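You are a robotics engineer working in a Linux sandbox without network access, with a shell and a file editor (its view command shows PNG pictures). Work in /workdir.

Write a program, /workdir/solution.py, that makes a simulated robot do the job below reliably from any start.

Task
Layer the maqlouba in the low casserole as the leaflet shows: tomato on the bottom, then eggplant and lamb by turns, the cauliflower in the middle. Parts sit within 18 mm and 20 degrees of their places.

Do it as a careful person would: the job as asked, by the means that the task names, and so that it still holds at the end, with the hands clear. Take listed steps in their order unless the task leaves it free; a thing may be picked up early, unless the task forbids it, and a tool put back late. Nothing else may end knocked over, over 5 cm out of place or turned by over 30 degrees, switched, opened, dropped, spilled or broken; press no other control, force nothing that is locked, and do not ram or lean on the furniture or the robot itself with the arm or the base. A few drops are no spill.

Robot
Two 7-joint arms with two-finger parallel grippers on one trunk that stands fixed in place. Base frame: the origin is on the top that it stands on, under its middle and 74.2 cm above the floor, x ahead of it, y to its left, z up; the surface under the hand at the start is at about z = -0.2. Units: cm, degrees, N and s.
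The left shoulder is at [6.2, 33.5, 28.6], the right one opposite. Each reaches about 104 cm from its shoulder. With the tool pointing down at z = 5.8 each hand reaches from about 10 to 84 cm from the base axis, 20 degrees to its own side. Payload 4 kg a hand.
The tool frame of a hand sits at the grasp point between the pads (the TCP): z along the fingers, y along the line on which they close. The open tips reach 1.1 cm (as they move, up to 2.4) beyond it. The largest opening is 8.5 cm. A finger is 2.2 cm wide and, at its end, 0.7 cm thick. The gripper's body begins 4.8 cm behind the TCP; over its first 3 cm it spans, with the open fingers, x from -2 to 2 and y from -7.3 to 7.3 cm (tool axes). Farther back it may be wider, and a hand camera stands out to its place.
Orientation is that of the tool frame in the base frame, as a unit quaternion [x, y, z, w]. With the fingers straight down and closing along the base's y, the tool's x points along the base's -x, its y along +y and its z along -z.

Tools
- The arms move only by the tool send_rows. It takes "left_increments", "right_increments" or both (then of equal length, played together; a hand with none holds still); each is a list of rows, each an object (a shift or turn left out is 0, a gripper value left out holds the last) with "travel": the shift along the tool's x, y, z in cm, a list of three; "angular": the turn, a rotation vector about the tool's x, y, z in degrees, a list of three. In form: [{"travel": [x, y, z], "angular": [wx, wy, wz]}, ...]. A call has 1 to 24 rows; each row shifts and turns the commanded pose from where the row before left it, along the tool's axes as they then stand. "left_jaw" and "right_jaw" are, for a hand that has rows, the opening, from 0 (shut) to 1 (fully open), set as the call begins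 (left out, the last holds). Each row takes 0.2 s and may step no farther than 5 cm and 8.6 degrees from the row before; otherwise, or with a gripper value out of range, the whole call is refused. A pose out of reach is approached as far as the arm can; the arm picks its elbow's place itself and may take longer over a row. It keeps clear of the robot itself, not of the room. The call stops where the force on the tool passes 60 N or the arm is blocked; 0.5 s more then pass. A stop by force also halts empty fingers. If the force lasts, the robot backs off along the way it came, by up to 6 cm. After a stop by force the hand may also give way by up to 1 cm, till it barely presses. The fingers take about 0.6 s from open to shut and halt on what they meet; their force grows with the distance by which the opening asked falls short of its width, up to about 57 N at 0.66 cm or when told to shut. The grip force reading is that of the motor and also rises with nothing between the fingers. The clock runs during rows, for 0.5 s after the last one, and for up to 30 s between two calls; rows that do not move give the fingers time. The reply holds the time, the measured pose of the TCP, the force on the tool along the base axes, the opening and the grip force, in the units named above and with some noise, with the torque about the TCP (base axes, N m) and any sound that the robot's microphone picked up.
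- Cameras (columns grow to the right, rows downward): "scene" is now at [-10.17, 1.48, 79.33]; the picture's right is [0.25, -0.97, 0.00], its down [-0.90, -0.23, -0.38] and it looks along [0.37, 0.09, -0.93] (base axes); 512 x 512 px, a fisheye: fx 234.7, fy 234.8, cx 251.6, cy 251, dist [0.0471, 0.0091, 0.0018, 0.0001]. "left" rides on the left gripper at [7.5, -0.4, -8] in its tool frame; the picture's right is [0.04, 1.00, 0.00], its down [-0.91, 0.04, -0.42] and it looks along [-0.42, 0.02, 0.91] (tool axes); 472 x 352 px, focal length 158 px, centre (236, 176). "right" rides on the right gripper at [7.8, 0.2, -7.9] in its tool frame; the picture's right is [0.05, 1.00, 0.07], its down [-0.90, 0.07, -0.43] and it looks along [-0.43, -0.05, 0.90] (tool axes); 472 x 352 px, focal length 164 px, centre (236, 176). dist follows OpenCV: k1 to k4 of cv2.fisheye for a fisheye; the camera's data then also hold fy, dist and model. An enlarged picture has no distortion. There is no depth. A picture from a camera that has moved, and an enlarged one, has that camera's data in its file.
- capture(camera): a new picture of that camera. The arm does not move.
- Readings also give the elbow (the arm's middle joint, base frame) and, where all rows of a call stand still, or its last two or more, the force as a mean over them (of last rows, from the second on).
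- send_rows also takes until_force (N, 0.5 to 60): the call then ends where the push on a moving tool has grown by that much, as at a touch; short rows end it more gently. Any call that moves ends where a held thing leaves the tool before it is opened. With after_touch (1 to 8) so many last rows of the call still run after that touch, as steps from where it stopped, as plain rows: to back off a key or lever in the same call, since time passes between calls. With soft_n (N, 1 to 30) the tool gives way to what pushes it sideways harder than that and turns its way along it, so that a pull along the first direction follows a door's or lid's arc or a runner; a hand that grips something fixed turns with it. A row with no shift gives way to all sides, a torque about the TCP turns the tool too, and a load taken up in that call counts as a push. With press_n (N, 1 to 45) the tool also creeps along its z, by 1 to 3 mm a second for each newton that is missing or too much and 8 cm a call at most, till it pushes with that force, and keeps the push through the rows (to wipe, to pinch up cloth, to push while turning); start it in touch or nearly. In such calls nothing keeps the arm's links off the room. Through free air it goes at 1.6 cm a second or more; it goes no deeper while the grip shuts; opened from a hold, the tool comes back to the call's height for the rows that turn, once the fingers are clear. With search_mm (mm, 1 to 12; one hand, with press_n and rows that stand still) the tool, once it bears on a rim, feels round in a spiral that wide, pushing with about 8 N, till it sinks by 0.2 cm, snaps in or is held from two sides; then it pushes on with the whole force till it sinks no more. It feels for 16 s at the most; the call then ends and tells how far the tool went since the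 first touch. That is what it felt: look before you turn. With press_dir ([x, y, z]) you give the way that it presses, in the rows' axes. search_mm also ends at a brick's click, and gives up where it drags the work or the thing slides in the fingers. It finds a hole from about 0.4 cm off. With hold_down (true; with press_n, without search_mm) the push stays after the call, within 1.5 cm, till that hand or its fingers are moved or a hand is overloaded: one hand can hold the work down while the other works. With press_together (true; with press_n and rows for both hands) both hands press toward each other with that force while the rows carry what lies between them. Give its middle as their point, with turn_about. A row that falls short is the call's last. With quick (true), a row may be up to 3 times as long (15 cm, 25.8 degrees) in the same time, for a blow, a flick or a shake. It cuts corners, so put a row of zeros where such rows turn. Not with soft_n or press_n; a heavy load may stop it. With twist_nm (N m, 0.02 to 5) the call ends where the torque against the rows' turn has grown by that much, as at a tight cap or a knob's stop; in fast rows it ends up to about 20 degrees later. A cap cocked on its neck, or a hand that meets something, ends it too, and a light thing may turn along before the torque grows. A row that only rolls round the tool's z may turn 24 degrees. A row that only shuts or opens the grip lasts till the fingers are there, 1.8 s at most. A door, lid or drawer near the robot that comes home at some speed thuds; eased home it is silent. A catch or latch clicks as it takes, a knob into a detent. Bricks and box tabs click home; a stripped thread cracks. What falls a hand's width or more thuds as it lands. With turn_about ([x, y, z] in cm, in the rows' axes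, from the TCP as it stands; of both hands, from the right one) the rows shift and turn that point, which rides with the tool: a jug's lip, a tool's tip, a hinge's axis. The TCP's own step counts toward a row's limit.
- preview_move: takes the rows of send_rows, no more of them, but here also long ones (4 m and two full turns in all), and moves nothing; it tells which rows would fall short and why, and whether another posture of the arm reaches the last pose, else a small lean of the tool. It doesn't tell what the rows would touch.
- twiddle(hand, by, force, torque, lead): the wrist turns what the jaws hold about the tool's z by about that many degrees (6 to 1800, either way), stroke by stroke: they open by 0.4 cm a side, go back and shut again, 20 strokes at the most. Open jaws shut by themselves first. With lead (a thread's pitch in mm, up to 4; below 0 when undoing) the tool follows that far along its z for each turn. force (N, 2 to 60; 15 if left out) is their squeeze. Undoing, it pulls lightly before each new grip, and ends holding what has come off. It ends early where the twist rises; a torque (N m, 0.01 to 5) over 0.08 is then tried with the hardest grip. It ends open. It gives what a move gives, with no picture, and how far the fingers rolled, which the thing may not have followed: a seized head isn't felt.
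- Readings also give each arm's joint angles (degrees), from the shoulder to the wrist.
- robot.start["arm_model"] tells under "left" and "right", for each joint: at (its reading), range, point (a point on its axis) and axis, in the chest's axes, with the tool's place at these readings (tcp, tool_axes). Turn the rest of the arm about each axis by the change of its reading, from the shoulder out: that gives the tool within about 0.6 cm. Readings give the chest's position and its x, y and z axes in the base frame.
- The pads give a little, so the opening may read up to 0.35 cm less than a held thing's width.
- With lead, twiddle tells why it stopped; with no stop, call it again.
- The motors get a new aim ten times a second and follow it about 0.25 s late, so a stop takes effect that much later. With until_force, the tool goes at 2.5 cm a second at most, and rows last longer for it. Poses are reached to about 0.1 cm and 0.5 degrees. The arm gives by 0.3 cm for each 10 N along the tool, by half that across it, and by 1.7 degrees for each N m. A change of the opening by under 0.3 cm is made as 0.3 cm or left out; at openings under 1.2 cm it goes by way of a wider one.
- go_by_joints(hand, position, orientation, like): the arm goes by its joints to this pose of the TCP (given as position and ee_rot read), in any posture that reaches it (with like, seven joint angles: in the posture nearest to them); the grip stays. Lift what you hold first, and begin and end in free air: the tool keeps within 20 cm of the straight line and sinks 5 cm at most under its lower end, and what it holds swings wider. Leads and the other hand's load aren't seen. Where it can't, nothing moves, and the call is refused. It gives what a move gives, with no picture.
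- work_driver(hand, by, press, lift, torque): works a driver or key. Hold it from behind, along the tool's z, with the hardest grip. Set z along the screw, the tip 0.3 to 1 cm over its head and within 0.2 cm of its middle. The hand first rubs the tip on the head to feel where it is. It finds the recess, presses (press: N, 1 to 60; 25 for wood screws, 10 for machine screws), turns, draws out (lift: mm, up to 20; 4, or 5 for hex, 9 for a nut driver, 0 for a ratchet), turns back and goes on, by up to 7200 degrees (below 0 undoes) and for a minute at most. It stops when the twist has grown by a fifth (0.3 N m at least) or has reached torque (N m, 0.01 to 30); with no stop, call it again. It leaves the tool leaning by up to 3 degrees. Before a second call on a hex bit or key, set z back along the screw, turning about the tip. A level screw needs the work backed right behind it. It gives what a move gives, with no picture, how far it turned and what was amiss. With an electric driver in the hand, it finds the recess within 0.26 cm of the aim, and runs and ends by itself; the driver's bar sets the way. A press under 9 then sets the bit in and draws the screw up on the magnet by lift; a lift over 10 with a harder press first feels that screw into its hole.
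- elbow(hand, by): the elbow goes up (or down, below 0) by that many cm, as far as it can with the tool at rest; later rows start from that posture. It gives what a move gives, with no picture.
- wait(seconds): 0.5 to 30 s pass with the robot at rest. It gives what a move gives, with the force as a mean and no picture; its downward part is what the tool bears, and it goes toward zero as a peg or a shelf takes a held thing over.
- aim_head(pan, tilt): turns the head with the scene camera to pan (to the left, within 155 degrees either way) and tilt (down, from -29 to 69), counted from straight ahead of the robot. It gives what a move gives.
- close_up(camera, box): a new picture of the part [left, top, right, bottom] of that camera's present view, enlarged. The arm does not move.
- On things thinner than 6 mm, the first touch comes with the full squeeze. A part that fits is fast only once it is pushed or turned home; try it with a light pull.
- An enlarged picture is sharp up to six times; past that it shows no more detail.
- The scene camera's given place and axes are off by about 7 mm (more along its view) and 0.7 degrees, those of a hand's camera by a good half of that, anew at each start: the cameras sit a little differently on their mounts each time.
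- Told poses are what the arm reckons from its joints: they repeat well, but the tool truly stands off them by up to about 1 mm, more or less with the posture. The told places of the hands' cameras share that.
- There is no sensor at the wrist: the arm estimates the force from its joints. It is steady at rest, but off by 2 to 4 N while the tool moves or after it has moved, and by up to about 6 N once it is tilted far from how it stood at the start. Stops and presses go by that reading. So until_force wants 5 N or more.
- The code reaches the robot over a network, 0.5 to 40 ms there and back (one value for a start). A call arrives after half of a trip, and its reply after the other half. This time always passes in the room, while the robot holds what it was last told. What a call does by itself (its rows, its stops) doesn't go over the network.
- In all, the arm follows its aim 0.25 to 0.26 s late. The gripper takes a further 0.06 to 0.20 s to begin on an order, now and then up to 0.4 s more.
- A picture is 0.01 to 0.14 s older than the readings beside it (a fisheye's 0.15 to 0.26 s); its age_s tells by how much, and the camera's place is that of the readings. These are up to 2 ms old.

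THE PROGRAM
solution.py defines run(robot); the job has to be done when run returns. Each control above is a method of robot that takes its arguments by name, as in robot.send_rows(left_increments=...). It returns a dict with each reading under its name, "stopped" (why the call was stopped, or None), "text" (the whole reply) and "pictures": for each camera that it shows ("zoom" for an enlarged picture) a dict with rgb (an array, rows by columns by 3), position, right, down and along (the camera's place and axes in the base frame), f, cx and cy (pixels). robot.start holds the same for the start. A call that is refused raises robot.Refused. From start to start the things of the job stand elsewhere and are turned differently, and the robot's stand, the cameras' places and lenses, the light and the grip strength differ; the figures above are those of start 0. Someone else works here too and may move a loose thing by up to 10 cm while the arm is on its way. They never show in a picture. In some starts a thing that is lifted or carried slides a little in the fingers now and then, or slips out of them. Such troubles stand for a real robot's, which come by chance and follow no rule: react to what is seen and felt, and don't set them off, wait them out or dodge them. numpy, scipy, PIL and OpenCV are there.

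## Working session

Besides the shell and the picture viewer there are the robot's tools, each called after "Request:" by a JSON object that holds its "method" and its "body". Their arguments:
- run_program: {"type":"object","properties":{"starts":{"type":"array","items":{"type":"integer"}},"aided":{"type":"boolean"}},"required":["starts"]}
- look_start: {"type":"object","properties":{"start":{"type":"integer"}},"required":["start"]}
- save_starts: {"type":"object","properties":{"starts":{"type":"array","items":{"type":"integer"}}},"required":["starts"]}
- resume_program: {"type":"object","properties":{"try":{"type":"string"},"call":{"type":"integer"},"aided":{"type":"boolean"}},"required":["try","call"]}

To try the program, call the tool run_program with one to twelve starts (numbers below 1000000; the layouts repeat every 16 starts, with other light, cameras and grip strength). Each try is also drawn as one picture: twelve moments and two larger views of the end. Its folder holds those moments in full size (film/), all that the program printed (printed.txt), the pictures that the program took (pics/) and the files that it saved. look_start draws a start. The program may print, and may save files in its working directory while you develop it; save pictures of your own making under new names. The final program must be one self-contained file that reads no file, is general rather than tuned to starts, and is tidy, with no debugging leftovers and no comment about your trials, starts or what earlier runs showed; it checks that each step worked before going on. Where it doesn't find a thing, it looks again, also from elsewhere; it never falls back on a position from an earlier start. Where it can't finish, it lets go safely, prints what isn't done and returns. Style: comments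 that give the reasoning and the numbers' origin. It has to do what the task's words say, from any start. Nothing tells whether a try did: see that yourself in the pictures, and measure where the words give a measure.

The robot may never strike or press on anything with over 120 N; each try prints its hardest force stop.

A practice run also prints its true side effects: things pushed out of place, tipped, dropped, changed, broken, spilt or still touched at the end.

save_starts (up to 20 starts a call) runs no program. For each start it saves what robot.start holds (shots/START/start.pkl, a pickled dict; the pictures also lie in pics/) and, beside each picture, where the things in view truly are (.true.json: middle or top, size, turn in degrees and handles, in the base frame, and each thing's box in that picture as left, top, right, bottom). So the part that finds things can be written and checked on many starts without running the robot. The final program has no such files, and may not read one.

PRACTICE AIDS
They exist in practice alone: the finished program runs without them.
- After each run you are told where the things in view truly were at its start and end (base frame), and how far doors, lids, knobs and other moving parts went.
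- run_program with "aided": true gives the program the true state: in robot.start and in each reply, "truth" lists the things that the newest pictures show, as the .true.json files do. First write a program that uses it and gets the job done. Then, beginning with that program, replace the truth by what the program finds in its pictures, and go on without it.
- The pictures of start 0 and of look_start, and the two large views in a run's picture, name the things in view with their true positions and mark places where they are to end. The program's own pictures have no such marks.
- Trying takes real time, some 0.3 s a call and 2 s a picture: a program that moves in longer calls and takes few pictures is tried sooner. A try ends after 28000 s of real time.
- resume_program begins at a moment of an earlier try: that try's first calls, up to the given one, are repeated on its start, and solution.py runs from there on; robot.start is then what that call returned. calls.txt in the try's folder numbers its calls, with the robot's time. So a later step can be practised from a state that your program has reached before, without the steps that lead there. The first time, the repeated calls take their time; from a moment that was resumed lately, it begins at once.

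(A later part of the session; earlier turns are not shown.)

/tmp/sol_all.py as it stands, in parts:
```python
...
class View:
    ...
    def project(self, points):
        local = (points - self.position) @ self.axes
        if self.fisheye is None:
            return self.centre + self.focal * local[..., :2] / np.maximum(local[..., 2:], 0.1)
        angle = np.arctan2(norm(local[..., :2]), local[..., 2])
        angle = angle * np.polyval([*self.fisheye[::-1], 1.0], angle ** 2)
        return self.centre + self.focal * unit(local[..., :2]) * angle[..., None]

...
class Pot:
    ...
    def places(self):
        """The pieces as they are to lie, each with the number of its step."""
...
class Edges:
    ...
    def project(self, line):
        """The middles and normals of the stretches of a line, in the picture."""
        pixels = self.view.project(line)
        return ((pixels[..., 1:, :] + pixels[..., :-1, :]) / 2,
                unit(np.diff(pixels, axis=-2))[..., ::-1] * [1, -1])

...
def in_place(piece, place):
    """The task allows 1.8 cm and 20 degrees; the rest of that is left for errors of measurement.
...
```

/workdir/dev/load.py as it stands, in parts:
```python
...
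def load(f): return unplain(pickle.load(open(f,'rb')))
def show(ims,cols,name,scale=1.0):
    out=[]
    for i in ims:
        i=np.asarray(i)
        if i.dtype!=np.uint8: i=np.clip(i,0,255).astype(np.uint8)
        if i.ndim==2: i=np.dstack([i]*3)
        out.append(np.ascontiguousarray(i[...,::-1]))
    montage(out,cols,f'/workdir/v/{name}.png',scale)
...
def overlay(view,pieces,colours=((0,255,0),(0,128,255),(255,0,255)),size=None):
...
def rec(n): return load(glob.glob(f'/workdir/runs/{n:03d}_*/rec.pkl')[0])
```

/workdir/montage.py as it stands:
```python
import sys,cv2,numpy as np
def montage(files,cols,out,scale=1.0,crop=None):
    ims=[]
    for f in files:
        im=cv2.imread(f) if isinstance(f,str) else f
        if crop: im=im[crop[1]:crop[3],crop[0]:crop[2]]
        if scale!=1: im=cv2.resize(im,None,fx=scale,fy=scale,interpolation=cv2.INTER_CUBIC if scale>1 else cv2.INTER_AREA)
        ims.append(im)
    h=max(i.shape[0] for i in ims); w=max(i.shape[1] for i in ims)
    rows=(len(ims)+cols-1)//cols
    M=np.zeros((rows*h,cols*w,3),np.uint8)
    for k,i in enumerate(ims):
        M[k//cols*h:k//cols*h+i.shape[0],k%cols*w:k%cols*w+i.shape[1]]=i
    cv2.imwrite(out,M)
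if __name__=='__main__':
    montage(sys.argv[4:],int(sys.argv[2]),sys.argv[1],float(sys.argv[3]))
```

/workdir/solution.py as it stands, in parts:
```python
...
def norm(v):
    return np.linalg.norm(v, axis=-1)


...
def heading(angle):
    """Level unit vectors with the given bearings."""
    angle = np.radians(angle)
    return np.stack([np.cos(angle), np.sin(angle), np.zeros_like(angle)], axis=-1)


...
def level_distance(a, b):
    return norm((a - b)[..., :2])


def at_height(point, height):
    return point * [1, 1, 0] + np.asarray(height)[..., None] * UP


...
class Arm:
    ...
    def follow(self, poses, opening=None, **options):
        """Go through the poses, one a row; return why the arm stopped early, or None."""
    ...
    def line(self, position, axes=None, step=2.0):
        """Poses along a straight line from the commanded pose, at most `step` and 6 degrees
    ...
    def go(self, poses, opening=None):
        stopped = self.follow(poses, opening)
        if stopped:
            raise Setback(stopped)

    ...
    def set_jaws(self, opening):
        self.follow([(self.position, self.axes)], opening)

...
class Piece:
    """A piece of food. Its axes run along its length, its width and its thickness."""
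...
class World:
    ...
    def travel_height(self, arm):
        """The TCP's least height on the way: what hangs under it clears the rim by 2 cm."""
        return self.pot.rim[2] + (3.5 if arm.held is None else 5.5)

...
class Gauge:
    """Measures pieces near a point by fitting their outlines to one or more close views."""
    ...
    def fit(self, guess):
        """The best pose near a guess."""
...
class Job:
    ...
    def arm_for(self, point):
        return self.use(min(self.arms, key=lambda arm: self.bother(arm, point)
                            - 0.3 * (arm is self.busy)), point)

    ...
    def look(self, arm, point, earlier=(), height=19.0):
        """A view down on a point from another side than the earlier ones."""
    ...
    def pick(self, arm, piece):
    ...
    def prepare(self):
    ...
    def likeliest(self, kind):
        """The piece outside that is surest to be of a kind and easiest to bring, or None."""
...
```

```bash
cd /workdir && grep -v "^  near\|^  release\|review\|STOP\|locate" runs/022_start10/log.txt | sed -e 's/ ledge//; s/  */ /g; s/r\[[^]]*\] //' | cut -c1-170 | head -64; cd dev; python - <<'E'
from load import *
ims=[]
R=load('../runs/022_start0/rec.pkl')
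for h in [r for r in R if r[0]=='hand'][-2:]: ims.append(overlay(h[1][0][0],h[1][1:3]))
for n,key in ((9,lambda r:r[1][3][1]),(4,lambda r:any(not any(in_place(p,q) for _,q in r[1][4].places()) for p in r[1][3][0]))):
    R=load(f'../runs/022_start{n}/rec.pkl')
    r=[r for r in R if r[0]=='review' and key(r)][0]
    print([(p.kind,p.centre,p.measured) for p in r[1][3][1]],[(p.kind,p.tilt,p.score) for p in r[1][3][0] if p.kind=='lamb'])
    for v in r[1][1][:2]: ims.append(overlay(v,r[1][3][0],((0,255,0),)))
show(ims,3,'x')
E
```

```text
stock Leaflet(foot=array([53.48, -7.7 , 0.67]), backward=np.int64(46)) [-47.19 70.41] t(19,-4)72 e(7,-14)71 e(68,-32)70 e(33,9)69 t(74,-41)66 t(55,-69)64 c(39,-58)55 c(33
 touched, left 1.63 [-0.1 -0.4 2.1]
calibrate left Pot(rim=array([ 44.78, -22.73, 7.51]), scale=np.float64(0.8983258805092504), far_handle=np.float64(31.5)) [ 0.18 -0.09 0.4 -0.07 0.35 -0.12]
 touched, left 1.72 [ 0.9 -1.2 2.1]
calibrate right Pot(rim=array([ 44.83, -22.78, 7.55]), scale=np.float64(0.8996267868560804), far_handle=np.float64(31.5)) [ 0.12 -0.34 -0.23 -0.17 -0.22 -0.01]
stock Leaflet(foot=array([56.01, -6.89, 0.17]), backward=np.int64(46)) [-47.47 70.41] t(21,-3)72 e(9,-13)71 e(70,-32)70 e(36,10)69 t(76,-40)66 t(58,-68)64 c(62,-41)61 c(4
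118s inspect right toma [21.1 -3.11 1.97] 2 -> toma [20.38 -2.5 1.7 ] t0 s0.75 err [0.08 0. 0.1 ] T0
 grasp c0.00 w5.0 o6.8 lean0 dir50 held[-0. -0. 1.83] j[ 0. 20. 75.]
 jaws 4.41 -> 4.56 F4.0 [ 0. -0.1 2.9]
Trying again: stopped in row 5 (right hand): the held thing left the tool; the commanded pose is now the measured one.
 hand d[-0.19 -0.05 0.09] toma [20.58 -2.61 11.14] t1 s0.10 err [ 0.18 -0.11 9.54] T0 w-0.64 F0.0
Trying again: the tomato isn't in the fingers.
145s inspect right toma [20.47 -2.45 1.97] 2 -> toma [20.49 -2.42 1.77] t0 s0.77 err [0.09 0.08 0.17] T0
 grasp c0.00 w5.0 o6.8 lean0 dir40 held[-0. 0. 1.83] j[-0. 21. 65.]
 jaws 4.41 -> 4.52 F4.8 [ 0. -1.9 4. ]
 hand d[-0.12 -0.03 0.03] toma [20.53 -2.53 11.2 ] t2 s0.75 err [ 0.13 -0.13 -0. ] T0 w-0.44 F4.0
 hand d[-0.06 -0.03 0.09] toma [ 44.83 -22.85 11.13] t3 s0.75 err [ 0.03 -0.05 0.13] T0 w-0.44 F4.4
 touched, left 0.14 [-0.8 -0.8 3.1]
188s inspect right toma [ 57.65 -68.28 1.97] 2 -> toma [ 58.75 -69.05 0.49] t0 s0.73 err [ 0.05 -0.05 0.09] T0
 grasp c0.31 w5.0 o6.8 lean15 dir0 held[0.06 0. 2.09] j[-19. 46. 105.]
 jaws 4.41 -> 4.56 F3.6 [ 1.4 -1.9 2.8]
 hand d[ 0.09 -0.04 0.12] toma [ 58.72 -68.99 10.88] t2 s0.75 err [-0.08 0.01 0.28] T0 w-0.40 F3.9
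Trying again: stopped in row 11 (right hand): the held thing left the tool; the commanded pose is now the measured one.
 hand d[-0.14 0.03 0.07] toma [ 57.48 -44.43 10.86] t2 s0.13 err [-4.02 -3.63 9.26] T0 w-0.56 F0.2
Trying again: the tomato isn't in the fingers.
225s inspect right toma [ 57.43 -44.28 1.97] 3 -> None
231s inspect right toma [ 61.54 -40.89 1.69] 2 -> toma [ 61.55 -40.89 1.68] t0 s0.82 err [ 0.05 -0.09 0.08] T0
 grasp c0.00 w5.0 o6.8 lean0 dir-110 held[-0. -0. 1.83] j[ 0. 49. -12.]
 jaws 4.41 -> 4.60 F3.0 [-0.2 -1.1 1.9]
 hand d[-0.05 -0.07 -0.05] toma [ 61.53 -40.81 11.28] t2 s0.73 err [-0.07 -0.01 0.08] T0 w-0.36 F3.7
 hand d[-0.03 0.08 0.01] toma [ 51.05 -22.7 11.27] t0 s0.75 err [ 0.05 -0. 0.17] T2 w-0.36 F4.0
272s inspect right toma [ 58.86 -50.04 1.69] 2 -> toma [ 58.84 -50.04 1.67] t0 s0.82 err [ 0.04 -0.14 0.07] T0
 grasp c0.00 w5.0 o6.8 lean0 dir160 held[-0. 0. 1.83] j[ 0. 48. -92.]
 jaws 4.41 -> 4.52 F4.3 [ 0.7 -1.6 3.5]
 hand d[-0.1 -0.01 0.01] toma [ 58.88 -49.94 11.21] t3 s0.73 err [-0.02 -0.04 0.11] T0 w-0.44 F4.2
Trying again: stopped in row 12 (right hand): the held thing left the tool; the commanded pose is now the measured one.
 hand d[ 0.28 -0.2 -0.08] toma [ 48.21 -23.6 11.34] t1 s0.07 err [-2.99 -1.5 10.54] T0 w-0.64 F0.1
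Trying again: the tomato isn't in the fingers.
 grasp c1.39 w5.0 o6.8 lean15 dir-120 held[-0.06 -0. 2.09] j[-52. 14. -96.]
 jaws 4.41 -> 4.52 F3.7 [-1. -1. 3.2]
 hand d[0.12 0.02 0.03] toma [ 47.28 -27.51 11.02] t2 s0.70 err [ 0.08 -0.11 0.12] T0 w-0.44 F3.6
 hand d[-0.01 -0. 0.4 ] toma [ 47.83 -17.17 10.65] t1 s0.68 err [0.03 0.03 0.15] T1 w-0.44 F3.8
358s inspect right toma [ 76.36 -39.83 1.97] 2 -> toma [ 77.01 -39.46 1.71] t0 s0.85 err [ 0.01 -0.06 0.11] T0
 grasp c0.37 w5.0 o6.8 lean15 dir140 held[0.06 0. 2.09] j[ 15. 59. -112.]
 jaws 4.41 -> 4.56 F4.1 [-1.1 0.2 4. ]
 hand d[0.08 0.05 0.05] toma [ 76.93 -39.47 10.95] t1 s0.67 err [ 0.03 -0.07 0.25] T0 w-0.40 F2.7
 hand d[-0.04 -0.05 0.01] toma [ 38.54 -22.89 10.96] t0 s0.56 err [ 0.04 -0.09 0.16] T1 w-0.40 F3.8
 touched, left 0.09 [ 0.7 -2.6 3.3]
404s inspect right toma [ 78.05 -52.38 1.97] 2 -> toma [ 79.31 -52.3 1.51] t21 s0.68 err [ 0.01 -0.1 0.31] T21
 grasp c3.15 w5.0 o6.8 lean24 dir42 held[0.85 0. 1.93] j[-24. 52. 127.]
 jaws 4.41 -> 4.52 F3.2 [ 1.3 -0.2 2.7]
 hand d[ 0.19 0.03 -0.22] toma [ 80.33 -52.94 11.07] t22 s0.64 err [-0.17 0.06 0.27] T22 w-0.44 F3.6
 hand d[ 0.05 -0.11 -0.09] toma [ 41.76 -28.16 11.1 ] t10 s0.62 err [0.16 0.34 0.2 ] T10 w-0.44 F3.7
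452s inspect right caul [ 41.93 -56.84 1.97] 2 -> toma [ 42.1 -57.16 0.44] t0 s0.80 err [-0. -0.06 0.04] T0
 grasp c0.25 w5.0 o6.8 lean15 dir-80 held[-0.06 0. 2.09] j[44. 17. 95.]
 jaws 4.41 -> 4.52 F4.3 [-0.6 0.3 0.8]
 hand d[ 0.19 -0.03 0.12] toma [ 42.31 -57.09 10.95] t0 s0.75 err [0.01 0.01 0.05] T0 w-0.44 F4.1
 hand d[-0.07 0.02 0.19] toma [ 48.08 -28.13 10.75] t3 s0.51 err [ 0.08 -0.03 -0.15] T1 w-0.44 F3.6
494s inspect right toma [ 35.86 -46.08 0.46] 2 -> toma [ 35.93 -46.1 0.52] t0 s0.78 err [0.03 0. 0.12] T0
 grasp c0.00 w5.0 o6.8 lean0 dir-70 held[-0. 0. 1.83] j[-0. 17. 44.]
 jaws 4.41 -> 4.60 F3.8 [ 0.3 -1.6 4.6]
 hand d[ 0. 0.02 -0.01] toma [ 35.94 -46.11 11.23] t3 s0.78 err [ 0.04 -0.01 0.13] T0 w-0.40 F3.3
Trying again: stopped in row 20 (right hand): the held thing left the tool; the commanded pose is now the measured one.
 hand d[-0.04 -0.02 0.13] toma [ 41.4 -17.34 11.09] t5 s0.20 err [-0.2 0.76 10.29] T0 w-0.56 F0.1
[('eggplant', array([ 25.94, -27.13,   1.69]), False)] []
[] [('lamb', np.float64(0.03181538622065196), np.float64(0.6248528419143082)), ('lamb', np.float64(0.025256859746258666), np.float64(0.5602492995596147)), ('lamb', np.float64(179.9919084167066), np.float64(0.4701550597158224))]
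```

View /workdir/v/x.png

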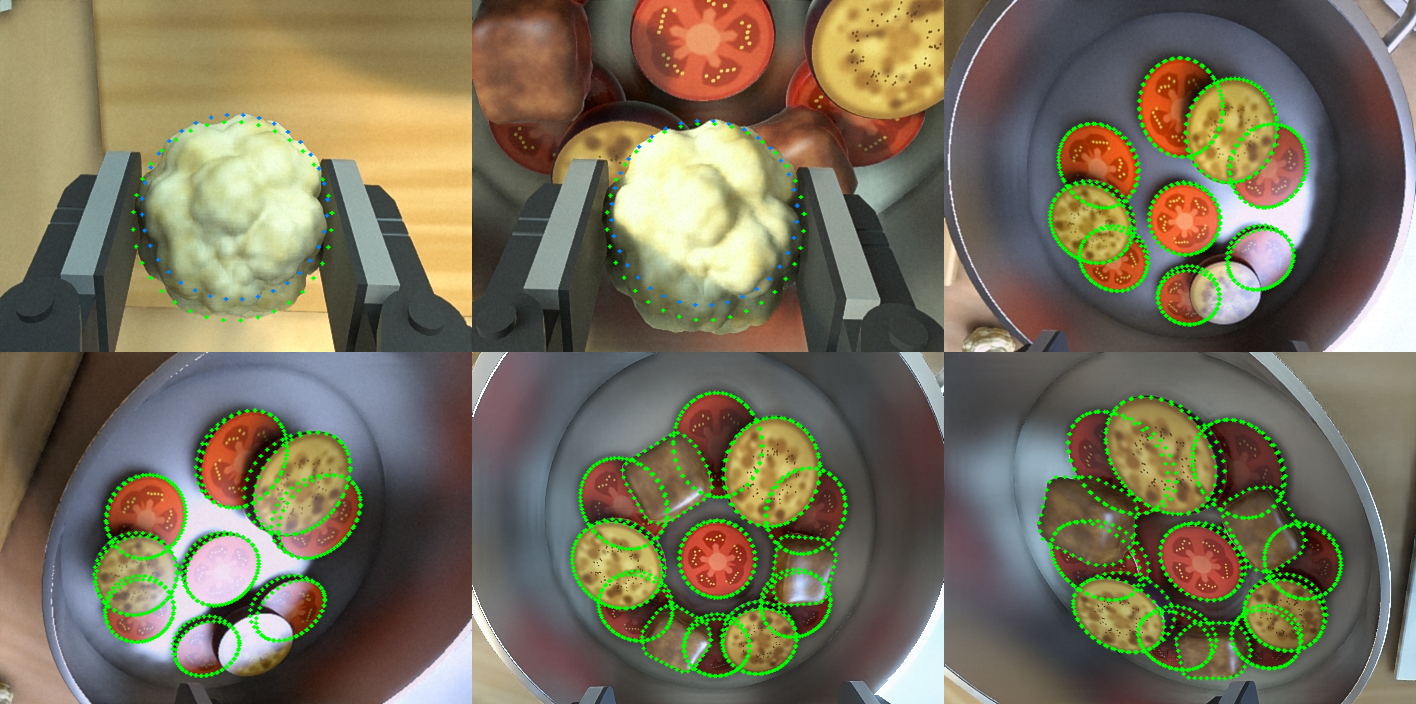

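```bash
cd /workdir && cat > dev/x_drop.py <<'E'


import pickle, sys
def run(robot):
    def plain(o):
        if isinstance(o, (View, Piece, Pot, Leaflet)): return dict({k: plain(v) for k, v in o.__dict__.items()}, cls=type(o).__name__)
        if isinstance(o, (list, tuple)): return [plain(v) for v in o]
        return o
    sys.stdout = open('log.txt', 'w', buffering=1); np.set_printoptions(suppress=True, precision=2)
    job = Job(robot); job.prepare(); w = job.world; REC = []; rng = np.random.default_rng(int(w.pot.rim[0] * 100))
    for kind, n in (('cauliflower', 7), ('lamb', 5)):
        g = job.likeliest(kind); home = g.centre.copy()
        for i in range(n):
            try:
                arm = job.arm_for(g.centre); pt = at_height(g.centre, w.pot.table + 2)
                vs = [job.look(arm, pt)]; vs.append(job.look(arm, pt, vs)); vs.append(job.look(arm, pt, vs))
                ts = [t for t in robot.capture(camera=arm.side)['truth'] if t['name'].startswith(kind)]
                t = min(ts, key=lambda t: norm(pt - t['centre']))
                p = Gauge(vs[:2], pt).fit(Piece(kind, w.pot.scale, at_height(np.array(t['centre']), pt[2])))
                print(kind, t['centre'], t['size'], 'T', t['tilt'], t['yaw'], '| e', p.centre - t['centre'], f't{p.tilt:.0f} s{p.score:.2f}')
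                REC.append((kind, plain(vs), t, plain(w.pot)))
                if i == n - 1: break
                w.outside = [q for q in w.outside if level_distance(q.centre, p.centre) > 3.2] + [p]
                job.pick(arm, p)
                h = w.travel_height(arm); d = heading(rng.uniform(0, 360))
                arm.go(arm.line(at_height(arm.position, h))); arm.go(arm.line(at_height(home - 6 * d, h)))
                arm.follow(arm.line(at_height(home + 3 * d, h), step=3), 7.5); arm.held = None
                robot.wait(seconds=1); arm.go(arm.line(at_height(home, 24)))
                ts = [t for t in robot.capture(camera=arm.side)['truth'] if t['name'].startswith(kind)]
                g = Piece(kind, 1, np.array(min(ts, key=lambda t: norm(home - t['centre']))['centre']))
            except (Setback, ValueError) as e:
                print('setback', e)
                if arm.held is not None: arm.set_jaws(7.5); arm.held = None
    pickle.dump(REC, open('drop.pkl', 'wb'))
E
cat src/[a-g]_*.py dev/x_drop.py > solution.py
```

```text
(no output)
```

Request:
{"method": "run_program", "body": {"starts": [0,5,6], "aided": true}}

```text
start 0: the program ran to its end; ended at 261 s after 155 calls; force stops 0; side effects: none; picture: runs/023_start0/film.png
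truly, at the start (base frame, cm): low casserole middle [34.5, -5.5, 4.0], turned -87.0 degrees; tomato slice middle [59.4, -31.8, 0.4], turned -49.0 degrees; tomato slice middle [21.8, -42.0, 1.5], turned 49.0 degrees; tomato slice middle [40.8, -44.1, 1.5], turned -97.0 degrees; tomato slice middle [10.0, 2.0, 0.4], turned -76.0 degrees; tomato slice middle [28.9, -27.7, 1.5], turned 124.0 degrees; tomato slice middle [41.2, -32.0, 1.5], turned 76.0 degrees; tomato slice middle [20.5, -28.2, 1.5], turned -12.0 degrees; eggplant slice middle [16.3, 30.4, 0.5], turned 168.0 degrees; lamb chunk middle [18.8, 15.4, 2.6], turned -10.0 degrees; eggplant slice middle [34.3, 21.8, 1.8], turned -114.0 degrees; lamb chunk middle [24.5, 17.6, 2.6], turned -149.0 degrees; eggplant slice middle [43.8, 31.8, 1.7], turned -156.0 degrees; lamb chunk middle [29.2, 34.1, 1.4], turned -47.0 degrees; cauliflower floret middle [41.8, 14.8, 2.7], turned 30.0 degrees; leaflet middle [61.4, -4.2, 13.0], turned -87.0 degrees
truly, at the end (base frame, cm): low casserole middle [34.5, -5.5, 4.0], turned -87.0 degrees; tomato slice middle [59.4, -31.8, 0.4], turned -49.0 degrees; tomato slice middle [21.8, -42.0, 1.5], turned 49.0 degrees; tomato slice middle [40.8, -44.1, 1.5], turned -97.0 degrees; tomato slice middle [10.0, 2.0, 0.4], turned -76.0 degrees; tomato slice middle [28.9, -27.7, 1.5], turned 124.0 degrees; tomato slice middle [41.2, -32.0, 1.5], turned 76.0 degrees; tomato slice middle [20.5, -28.2, 1.5], turned -12.0 degrees; eggplant slice middle [16.3, 30.4, 0.5], turned 168.0 degrees; lamb chunk middle [18.8, 15.4, 2.6], turned -10.0 degrees; eggplant slice middle [34.3, 21.8, 1.8], turned -114.0 degrees; lamb chunk middle [24.5, 17.6, 2.6], turned -149.0 degrees; eggplant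 slice middle [43.8, 31.8, 1.7], turned -156.0 degrees; lamb chunk middle [29.2, 34.1, 1.4], turned -47.0 degrees; small serving board middle [32.2, 20.0, 0.4], turned -80.0 degrees; leaflet middle [61.4, -4.2, 13.0], turned -87.0 degrees

start 5: the program ran to its end; ended at 253 s after 149 calls; force stops 0; side effects: none; picture: runs/023_start5/film.png
truly, at the start (base frame, cm): low casserole middle [34.6, -5.0, 3.8], turned -94.0 degrees; tomato slice middle [26.2, 28.6, 1.4], turned -148.0 degrees; tomato slice middle [20.1, -34.7, 1.4], turned -147.0 degrees; tomato slice middle [11.3, -23.0, 0.2], turned 35.0 degrees; tomato slice middle [27.0, -37.6, 1.4], turned -76.0 degrees; tomato slice middle [45.8, -34.3, 1.0], turned 119.0 degrees; tomato slice middle [27.8, -46.6, 1.4], turned 21.0 degrees; eggplant slice middle [36.6, 26.6, 1.5], turned -72.0 degrees; lamb chunk middle [44.4, 17.9, 2.4], turned 58.0 degrees; eggplant slice middle [34.5, -26.4, 1.6], turned 92.0 degrees; lamb chunk middle [14.5, 6.8, 1.2], turned 15.0 degrees; eggplant slice middle [38.5, 34.3, 0.4], turned 118.0 degrees; lamb chunk middle [51.5, 31.5, 1.4], turned -34.0 degrees; cauliflower floret middle [37.8, 13.4, 2.4], turned -13.0 degrees; leaflet middle [61.3, -8.3, 12.9], turned -96.0 degrees; small serving board middle [36.1, 20.2, 0.2], turned -95.0 degrees
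truly, at the end (base frame, cm): low casserole middle [34.6, -5.0, 3.8], turned -94.0 degrees; tomato slice middle [26.2, 28.6, 1.4], turned -148.0 degrees; tomato slice middle [20.1, -34.7, 1.4], turned -147.0 degrees; tomato slice middle [11.3, -23.0, 0.2], turned 35.0 degrees; tomato slice middle [13.8, -49.9, 0.2], turned 90.0 degrees; tomato slice middle [27.0, -37.6, 1.4], turned -76.0 degrees; eggplant slice middle [36.6, 26.6, 1.5], turned -72.0 degrees; lamb chunk middle [44.4, 17.9, 2.4], turned 58.0 degrees; eggplant slice middle [34.5, -26.4, 1.6], turned 92.0 degrees; lamb chunk middle [14.5, 6.8, 1.2], turned 15.0 degrees; eggplant slice middle [38.5, 34.3, 0.4], turned 118.0 degrees; lamb chunk middle [51.5, 31.5, 1.4], turned -34.0 degrees; cauliflower floret middle [37.8, 13.4, 2.4], turned -13.0 degrees; small serving board middle [36.1, 20.2, 0.2], turned -95.0 degrees

start 6: the program ran to its end; ended at 276 s after 156 calls; force stops 0; side effects: none; picture: runs/023_start6/film.png
truly, at the start (base frame, cm): low casserole middle [32.2, 2.9, 3.4], turned -72.0 degrees; tomato slice middle [30.7, -16.4, 1.1], turned 134.0 degrees; tomato slice middle [14.4, -24.9, -0.1], turned 114.0 degrees; tomato slice middle [31.3, -44.7, -0.1], turned 68.0 degrees; tomato slice middle [57.3, -31.9, -0.1], turned 84.0 degrees; tomato slice middle [36.2, -28.1, 1.1], turned 127.0 degrees; tomato slice middle [41.3, -20.0, 1.1], turned -123.0 degrees; tomato slice middle [44.7, -30.4, 1.1], turned -56.0 degrees; eggplant slice middle [21.5, 30.3, 1.3], turned 97.0 degrees; lamb chunk middle [14.4, 26.6, 0.8], turned 54.0 degrees; eggplant slice middle [26.0, 20.8, 1.3], turned -83.0 degrees; lamb chunk middle [39.1, 40.7, 0.8], turned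 -59.0 degrees; eggplant slice middle [33.6, 24.7, 1.3], turned 96.0 degrees; lamb chunk middle [43.6, 19.1, 2.1], turned -127.0 degrees; cauliflower floret middle [28.6, 39.6, 0.9], turned -87.0 degrees; white cutting board middle [36.7, -25.4, -0.1], turned -87.0 degrees
truly, at the end (base frame, cm): low casserole middle [32.2, 2.9, 3.4], turned -72.0 degrees; tomato slice middle [30.7, -16.4, 1.1], turned 134.0 degrees; tomato slice middle [14.4, -24.9, -0.1], turned 114.0 degrees; tomato slice middle [31.3, -44.7, -0.1], turned 68.0 degrees; tomato slice middle [57.3, -31.9, -0.1], turned 84.0 degrees; tomato slice middle [36.2, -28.1, 1.1], turned 127.0 degrees; tomato slice middle [41.3, -20.0, 1.1], turned -123.0 degrees; tomato slice middle [44.7, -30.4, 1.1], turned -56.0 degrees; eggplant slice middle [21.5, 30.3, 1.3], turned 97.0 degrees; lamb chunk middle [14.4, 26.6, 0.8], turned 54.0 degrees; eggplant slice middle [26.0, 20.8, 1.3], turned -83.0 degrees; lamb chunk middle [39.1, 40.7, 0.8], turned -59.0 degrees; eggplant slice middle [33.6, 24.7, 1.3], turned 96.0 degrees; lamb chunk middle [43.6, 19.1, 2.1], turned -127.0 degrees; cauliflower floret middle [28.6, 39.6, 0.9], turned -87.0 degrees; small serving board middle [33.8, 26.7, -0.1], turned -89.0 degrees
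```

```bash
cd /workdir && cat runs/023_*/log.txt | sed 's/cauliflower/c/; s/  */ /g' | cut -c1-140; cd dev; python - <<'E'
from load import *
ims=[]
for f in sorted(glob.glob('../runs/023_*/drop.pkl')):
    for kind,vs,t,pot in load(f):
        if kind=='cauliflower':
            for v in vs[:2]:
                c=np.array(t['centre']); r=int(v.focal*7/((c-v.position)@v.axes[:,2]))
                im=cv2.resize(cv2.getRectSubPix(v.rgb,(r,r),tuple(v.project(c))),(180,180)); cv2.putText(im,str(t['tilt']),(2,14),0,.5,(0,255,0),1); ims.append(im)
show(ims,8,'x')
E
```

```text
c [41.8, 14.8, 2.7] [4.3, 4.3, 3.3] T 0 30.0 | e [-0.02 -0.02 0.1 ] t0 s0.52
setback no grasp of the c has room
c [41.8, 14.8, 2.7] [4.3, 4.3, 3.3] T 0 30.0 | e [0.03 0.03 0.03] t0 s0.50
setback no grasp of the c has room
c [41.8, 14.8, 2.7] [4.3, 4.3, 3.3] T 0 30.0 | e [-0.06 0.12 0.19] t0 s0.48
setback no grasp of the c has room
c [41.8, 14.8, 2.7] [4.3, 4.3, 3.3] T 0 30.0 | e [-0.07 0.12 0.13] t0 s0.49
setback no grasp of the c has room
c [41.8, 14.8, 2.7] [4.3, 4.3, 3.3] T 0 30.0 | e [-0.01 -0.02 0.09] t0 s0.52
setback no grasp of the c has room
c [41.8, 14.8, 2.7] [4.3, 4.3, 3.3] T 0 30.0 | e [0.05 0. 0.05] t0 s0.50
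setback no grasp of the c has room
c [41.8, 14.8, 2.7] [4.3, 4.3, 3.3] T 0 30.0 | e [-0.05 0.13 0.2 ] t0 s0.48
lamb [18.8, 15.4, 2.6] [4.9, 3.9, 3.2] T 0 -10.0 | e [-0.1 -0.04 0.11] t0 s0.67
setback no grasp of the lamb has room
lamb [18.8, 15.4, 2.6] [4.9, 3.9, 3.2] T 0 -10.0 | e [-0.11 -0.03 -0. ] t0 s0.62
setback no grasp of the lamb has room
lamb [18.8, 15.4, 2.6] [4.9, 3.9, 3.2] T 0 -10.0 | e [-0.07 -0.07 0.05] t0 s0.61
setback no grasp of the lamb has room
lamb [18.8, 15.4, 2.6] [4.9, 3.9, 3.2] T 0 -10.0 | e [-0.03 -0.01 0.02] t0 s0.64
setback no grasp of the lamb has room
lamb [18.8, 15.4, 2.6] [4.9, 3.9, 3.2] T 0 -10.0 | e [-0.08 0.02 0.12] t0 s0.61
c [37.8, 13.4, 2.4] [4.4, 4.3, 3.3] T 0 -13.0 | e [-0.03 -0.01 0.06] t0 s0.50
setback no grasp of the c has room
c [37.8, 13.4, 2.4] [4.4, 4.3, 3.3] T 0 -13.0 | e [-0.04 0.07 0.16] t0 s0.54
setback no grasp of the c has room
c [37.8, 13.4, 2.4] [4.4, 4.3, 3.3] T 0 -13.0 | e [0.01 0.08 0.06] t0 s0.51
setback no grasp of the c has room
c [37.8, 13.4, 2.4] [4.4, 4.3, 3.3] T 0 -13.0 | e [-0.03 -0.01 0.16] t0 s0.54
setback no grasp of the c has room
c [37.8, 13.4, 2.4] [4.4, 4.3, 3.3] T 0 -13.0 | e [-0.03 -0.02 0.05] t0 s0.49
setback no grasp of the c has room
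c [37.8, 13.4, 2.4] [4.4, 4.3, 3.3] T 0 -13.0 | e [-0.04 0.08 0.12] t0 s0.54
setback no grasp of the c has room
c [37.8, 13.4, 2.4] [4.4, 4.3, 3.3] T 0 -13.0 | e [-0.01 0.05 -0.02] t0 s0.49
lamb [14.5, 6.8, 1.2] [4.9, 3.9, 3.2] T 0 15.0 | e [-0.02 -0.07 0.1 ] t0 s0.63
setback no grasp of the lamb has room
lamb [14.5, 6.8, 1.2] [4.9, 3.9, 3.2] T 0 15.0 | e [-0.01 -0.12 0.04] t0 s0.61
setback no grasp of the lamb has room
lamb [14.5, 6.8, 1.2] [4.9, 3.9, 3.2] T 0 15.0 | e [-0.01 0. 0.09] t0 s0.53
setback no grasp of the lamb has room
lamb [14.5, 6.8, 1.2] [4.9, 3.9, 3.2] T 0 15.0 | e [0.01 0.02 0.01] t0 s0.51
setback no grasp of the lamb has room
lamb [14.5, 6.8, 1.2] [4.9, 3.9, 3.2] T 0 15.0 | e [-0.01 -0.09 0.04] t0 s0.60
c [28.6, 39.6, 0.9] [4.3, 4.2, 3.3] T 0 -87.0 | e [ 0.16 -0.12 0.03] t0 s0.46
setback no grasp of the c has room
c [28.6, 39.6, 0.9] [4.3, 4.2, 3.3] T 0 -87.0 | e [-0.09 -0.16 -0.23] t0 s0.40
setback no grasp of the c has room
c [28.6, 39.6, 0.9] [4.3, 4.2, 3.3] T 0 -87.0 | e [ 0.1 -0.06 0.18] t0 s0.50
setback no grasp of the c has room
c [28.6, 39.6, 0.9] [4.3, 4.2, 3.3] T 0 -87.0 | e [ 0.09 -0.06 0.02] t0 s0.48
setback no grasp of the c has room
c [28.6, 39.6, 0.9] [4.3, 4.2, 3.3] T 0 -87.0 | e [-0.05 -0.19 -0.19] t0 s0.39
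setback no grasp of the c has room
c [28.6, 39.6, 0.9] [4.3, 4.2, 3.3] T 0 -87.0 | e [-0.04 -0.15 -0.24] t0 s0.37
setback no grasp of the c has room
c [28.6, 39.6, 0.9] [4.3, 4.2, 3.3] T 0 -87.0 | e [ 0.11 -0.07 0.14] t0 s0.48
lamb [43.6, 19.1, 2.1] [4.8, 3.8, 3.1] T 0 -127.0 | e [-0.01 -0.07 0.13] t0 s0.55
setback no grasp of the lamb has room
lamb [43.6, 19.1, 2.1] [4.8, 3.8, 3.1] T 0 -127.0 | e [ 0. -0.03 0.1 ] t0 s0.51
setback no grasp of the lamb has room
lamb [43.6, 19.1, 2.1] [4.8, 3.8, 3.1] T 0 -127.0 | e [0.05 0.02 0. ] t0 s0.52
setback no grasp of the lamb has room
lamb [43.6, 19.1, 2.1] [4.8, 3.8, 3.1] T 0 -127.0 | e [-0.02 0.03 -0.04] t0 s0.55
setback no grasp of the lamb has room
lamb [43.6, 19.1, 2.1] [4.8, 3.8, 3.1] T 0 -127.0 | e [-0.01 -0.07 0.11] t0 s0.52
```

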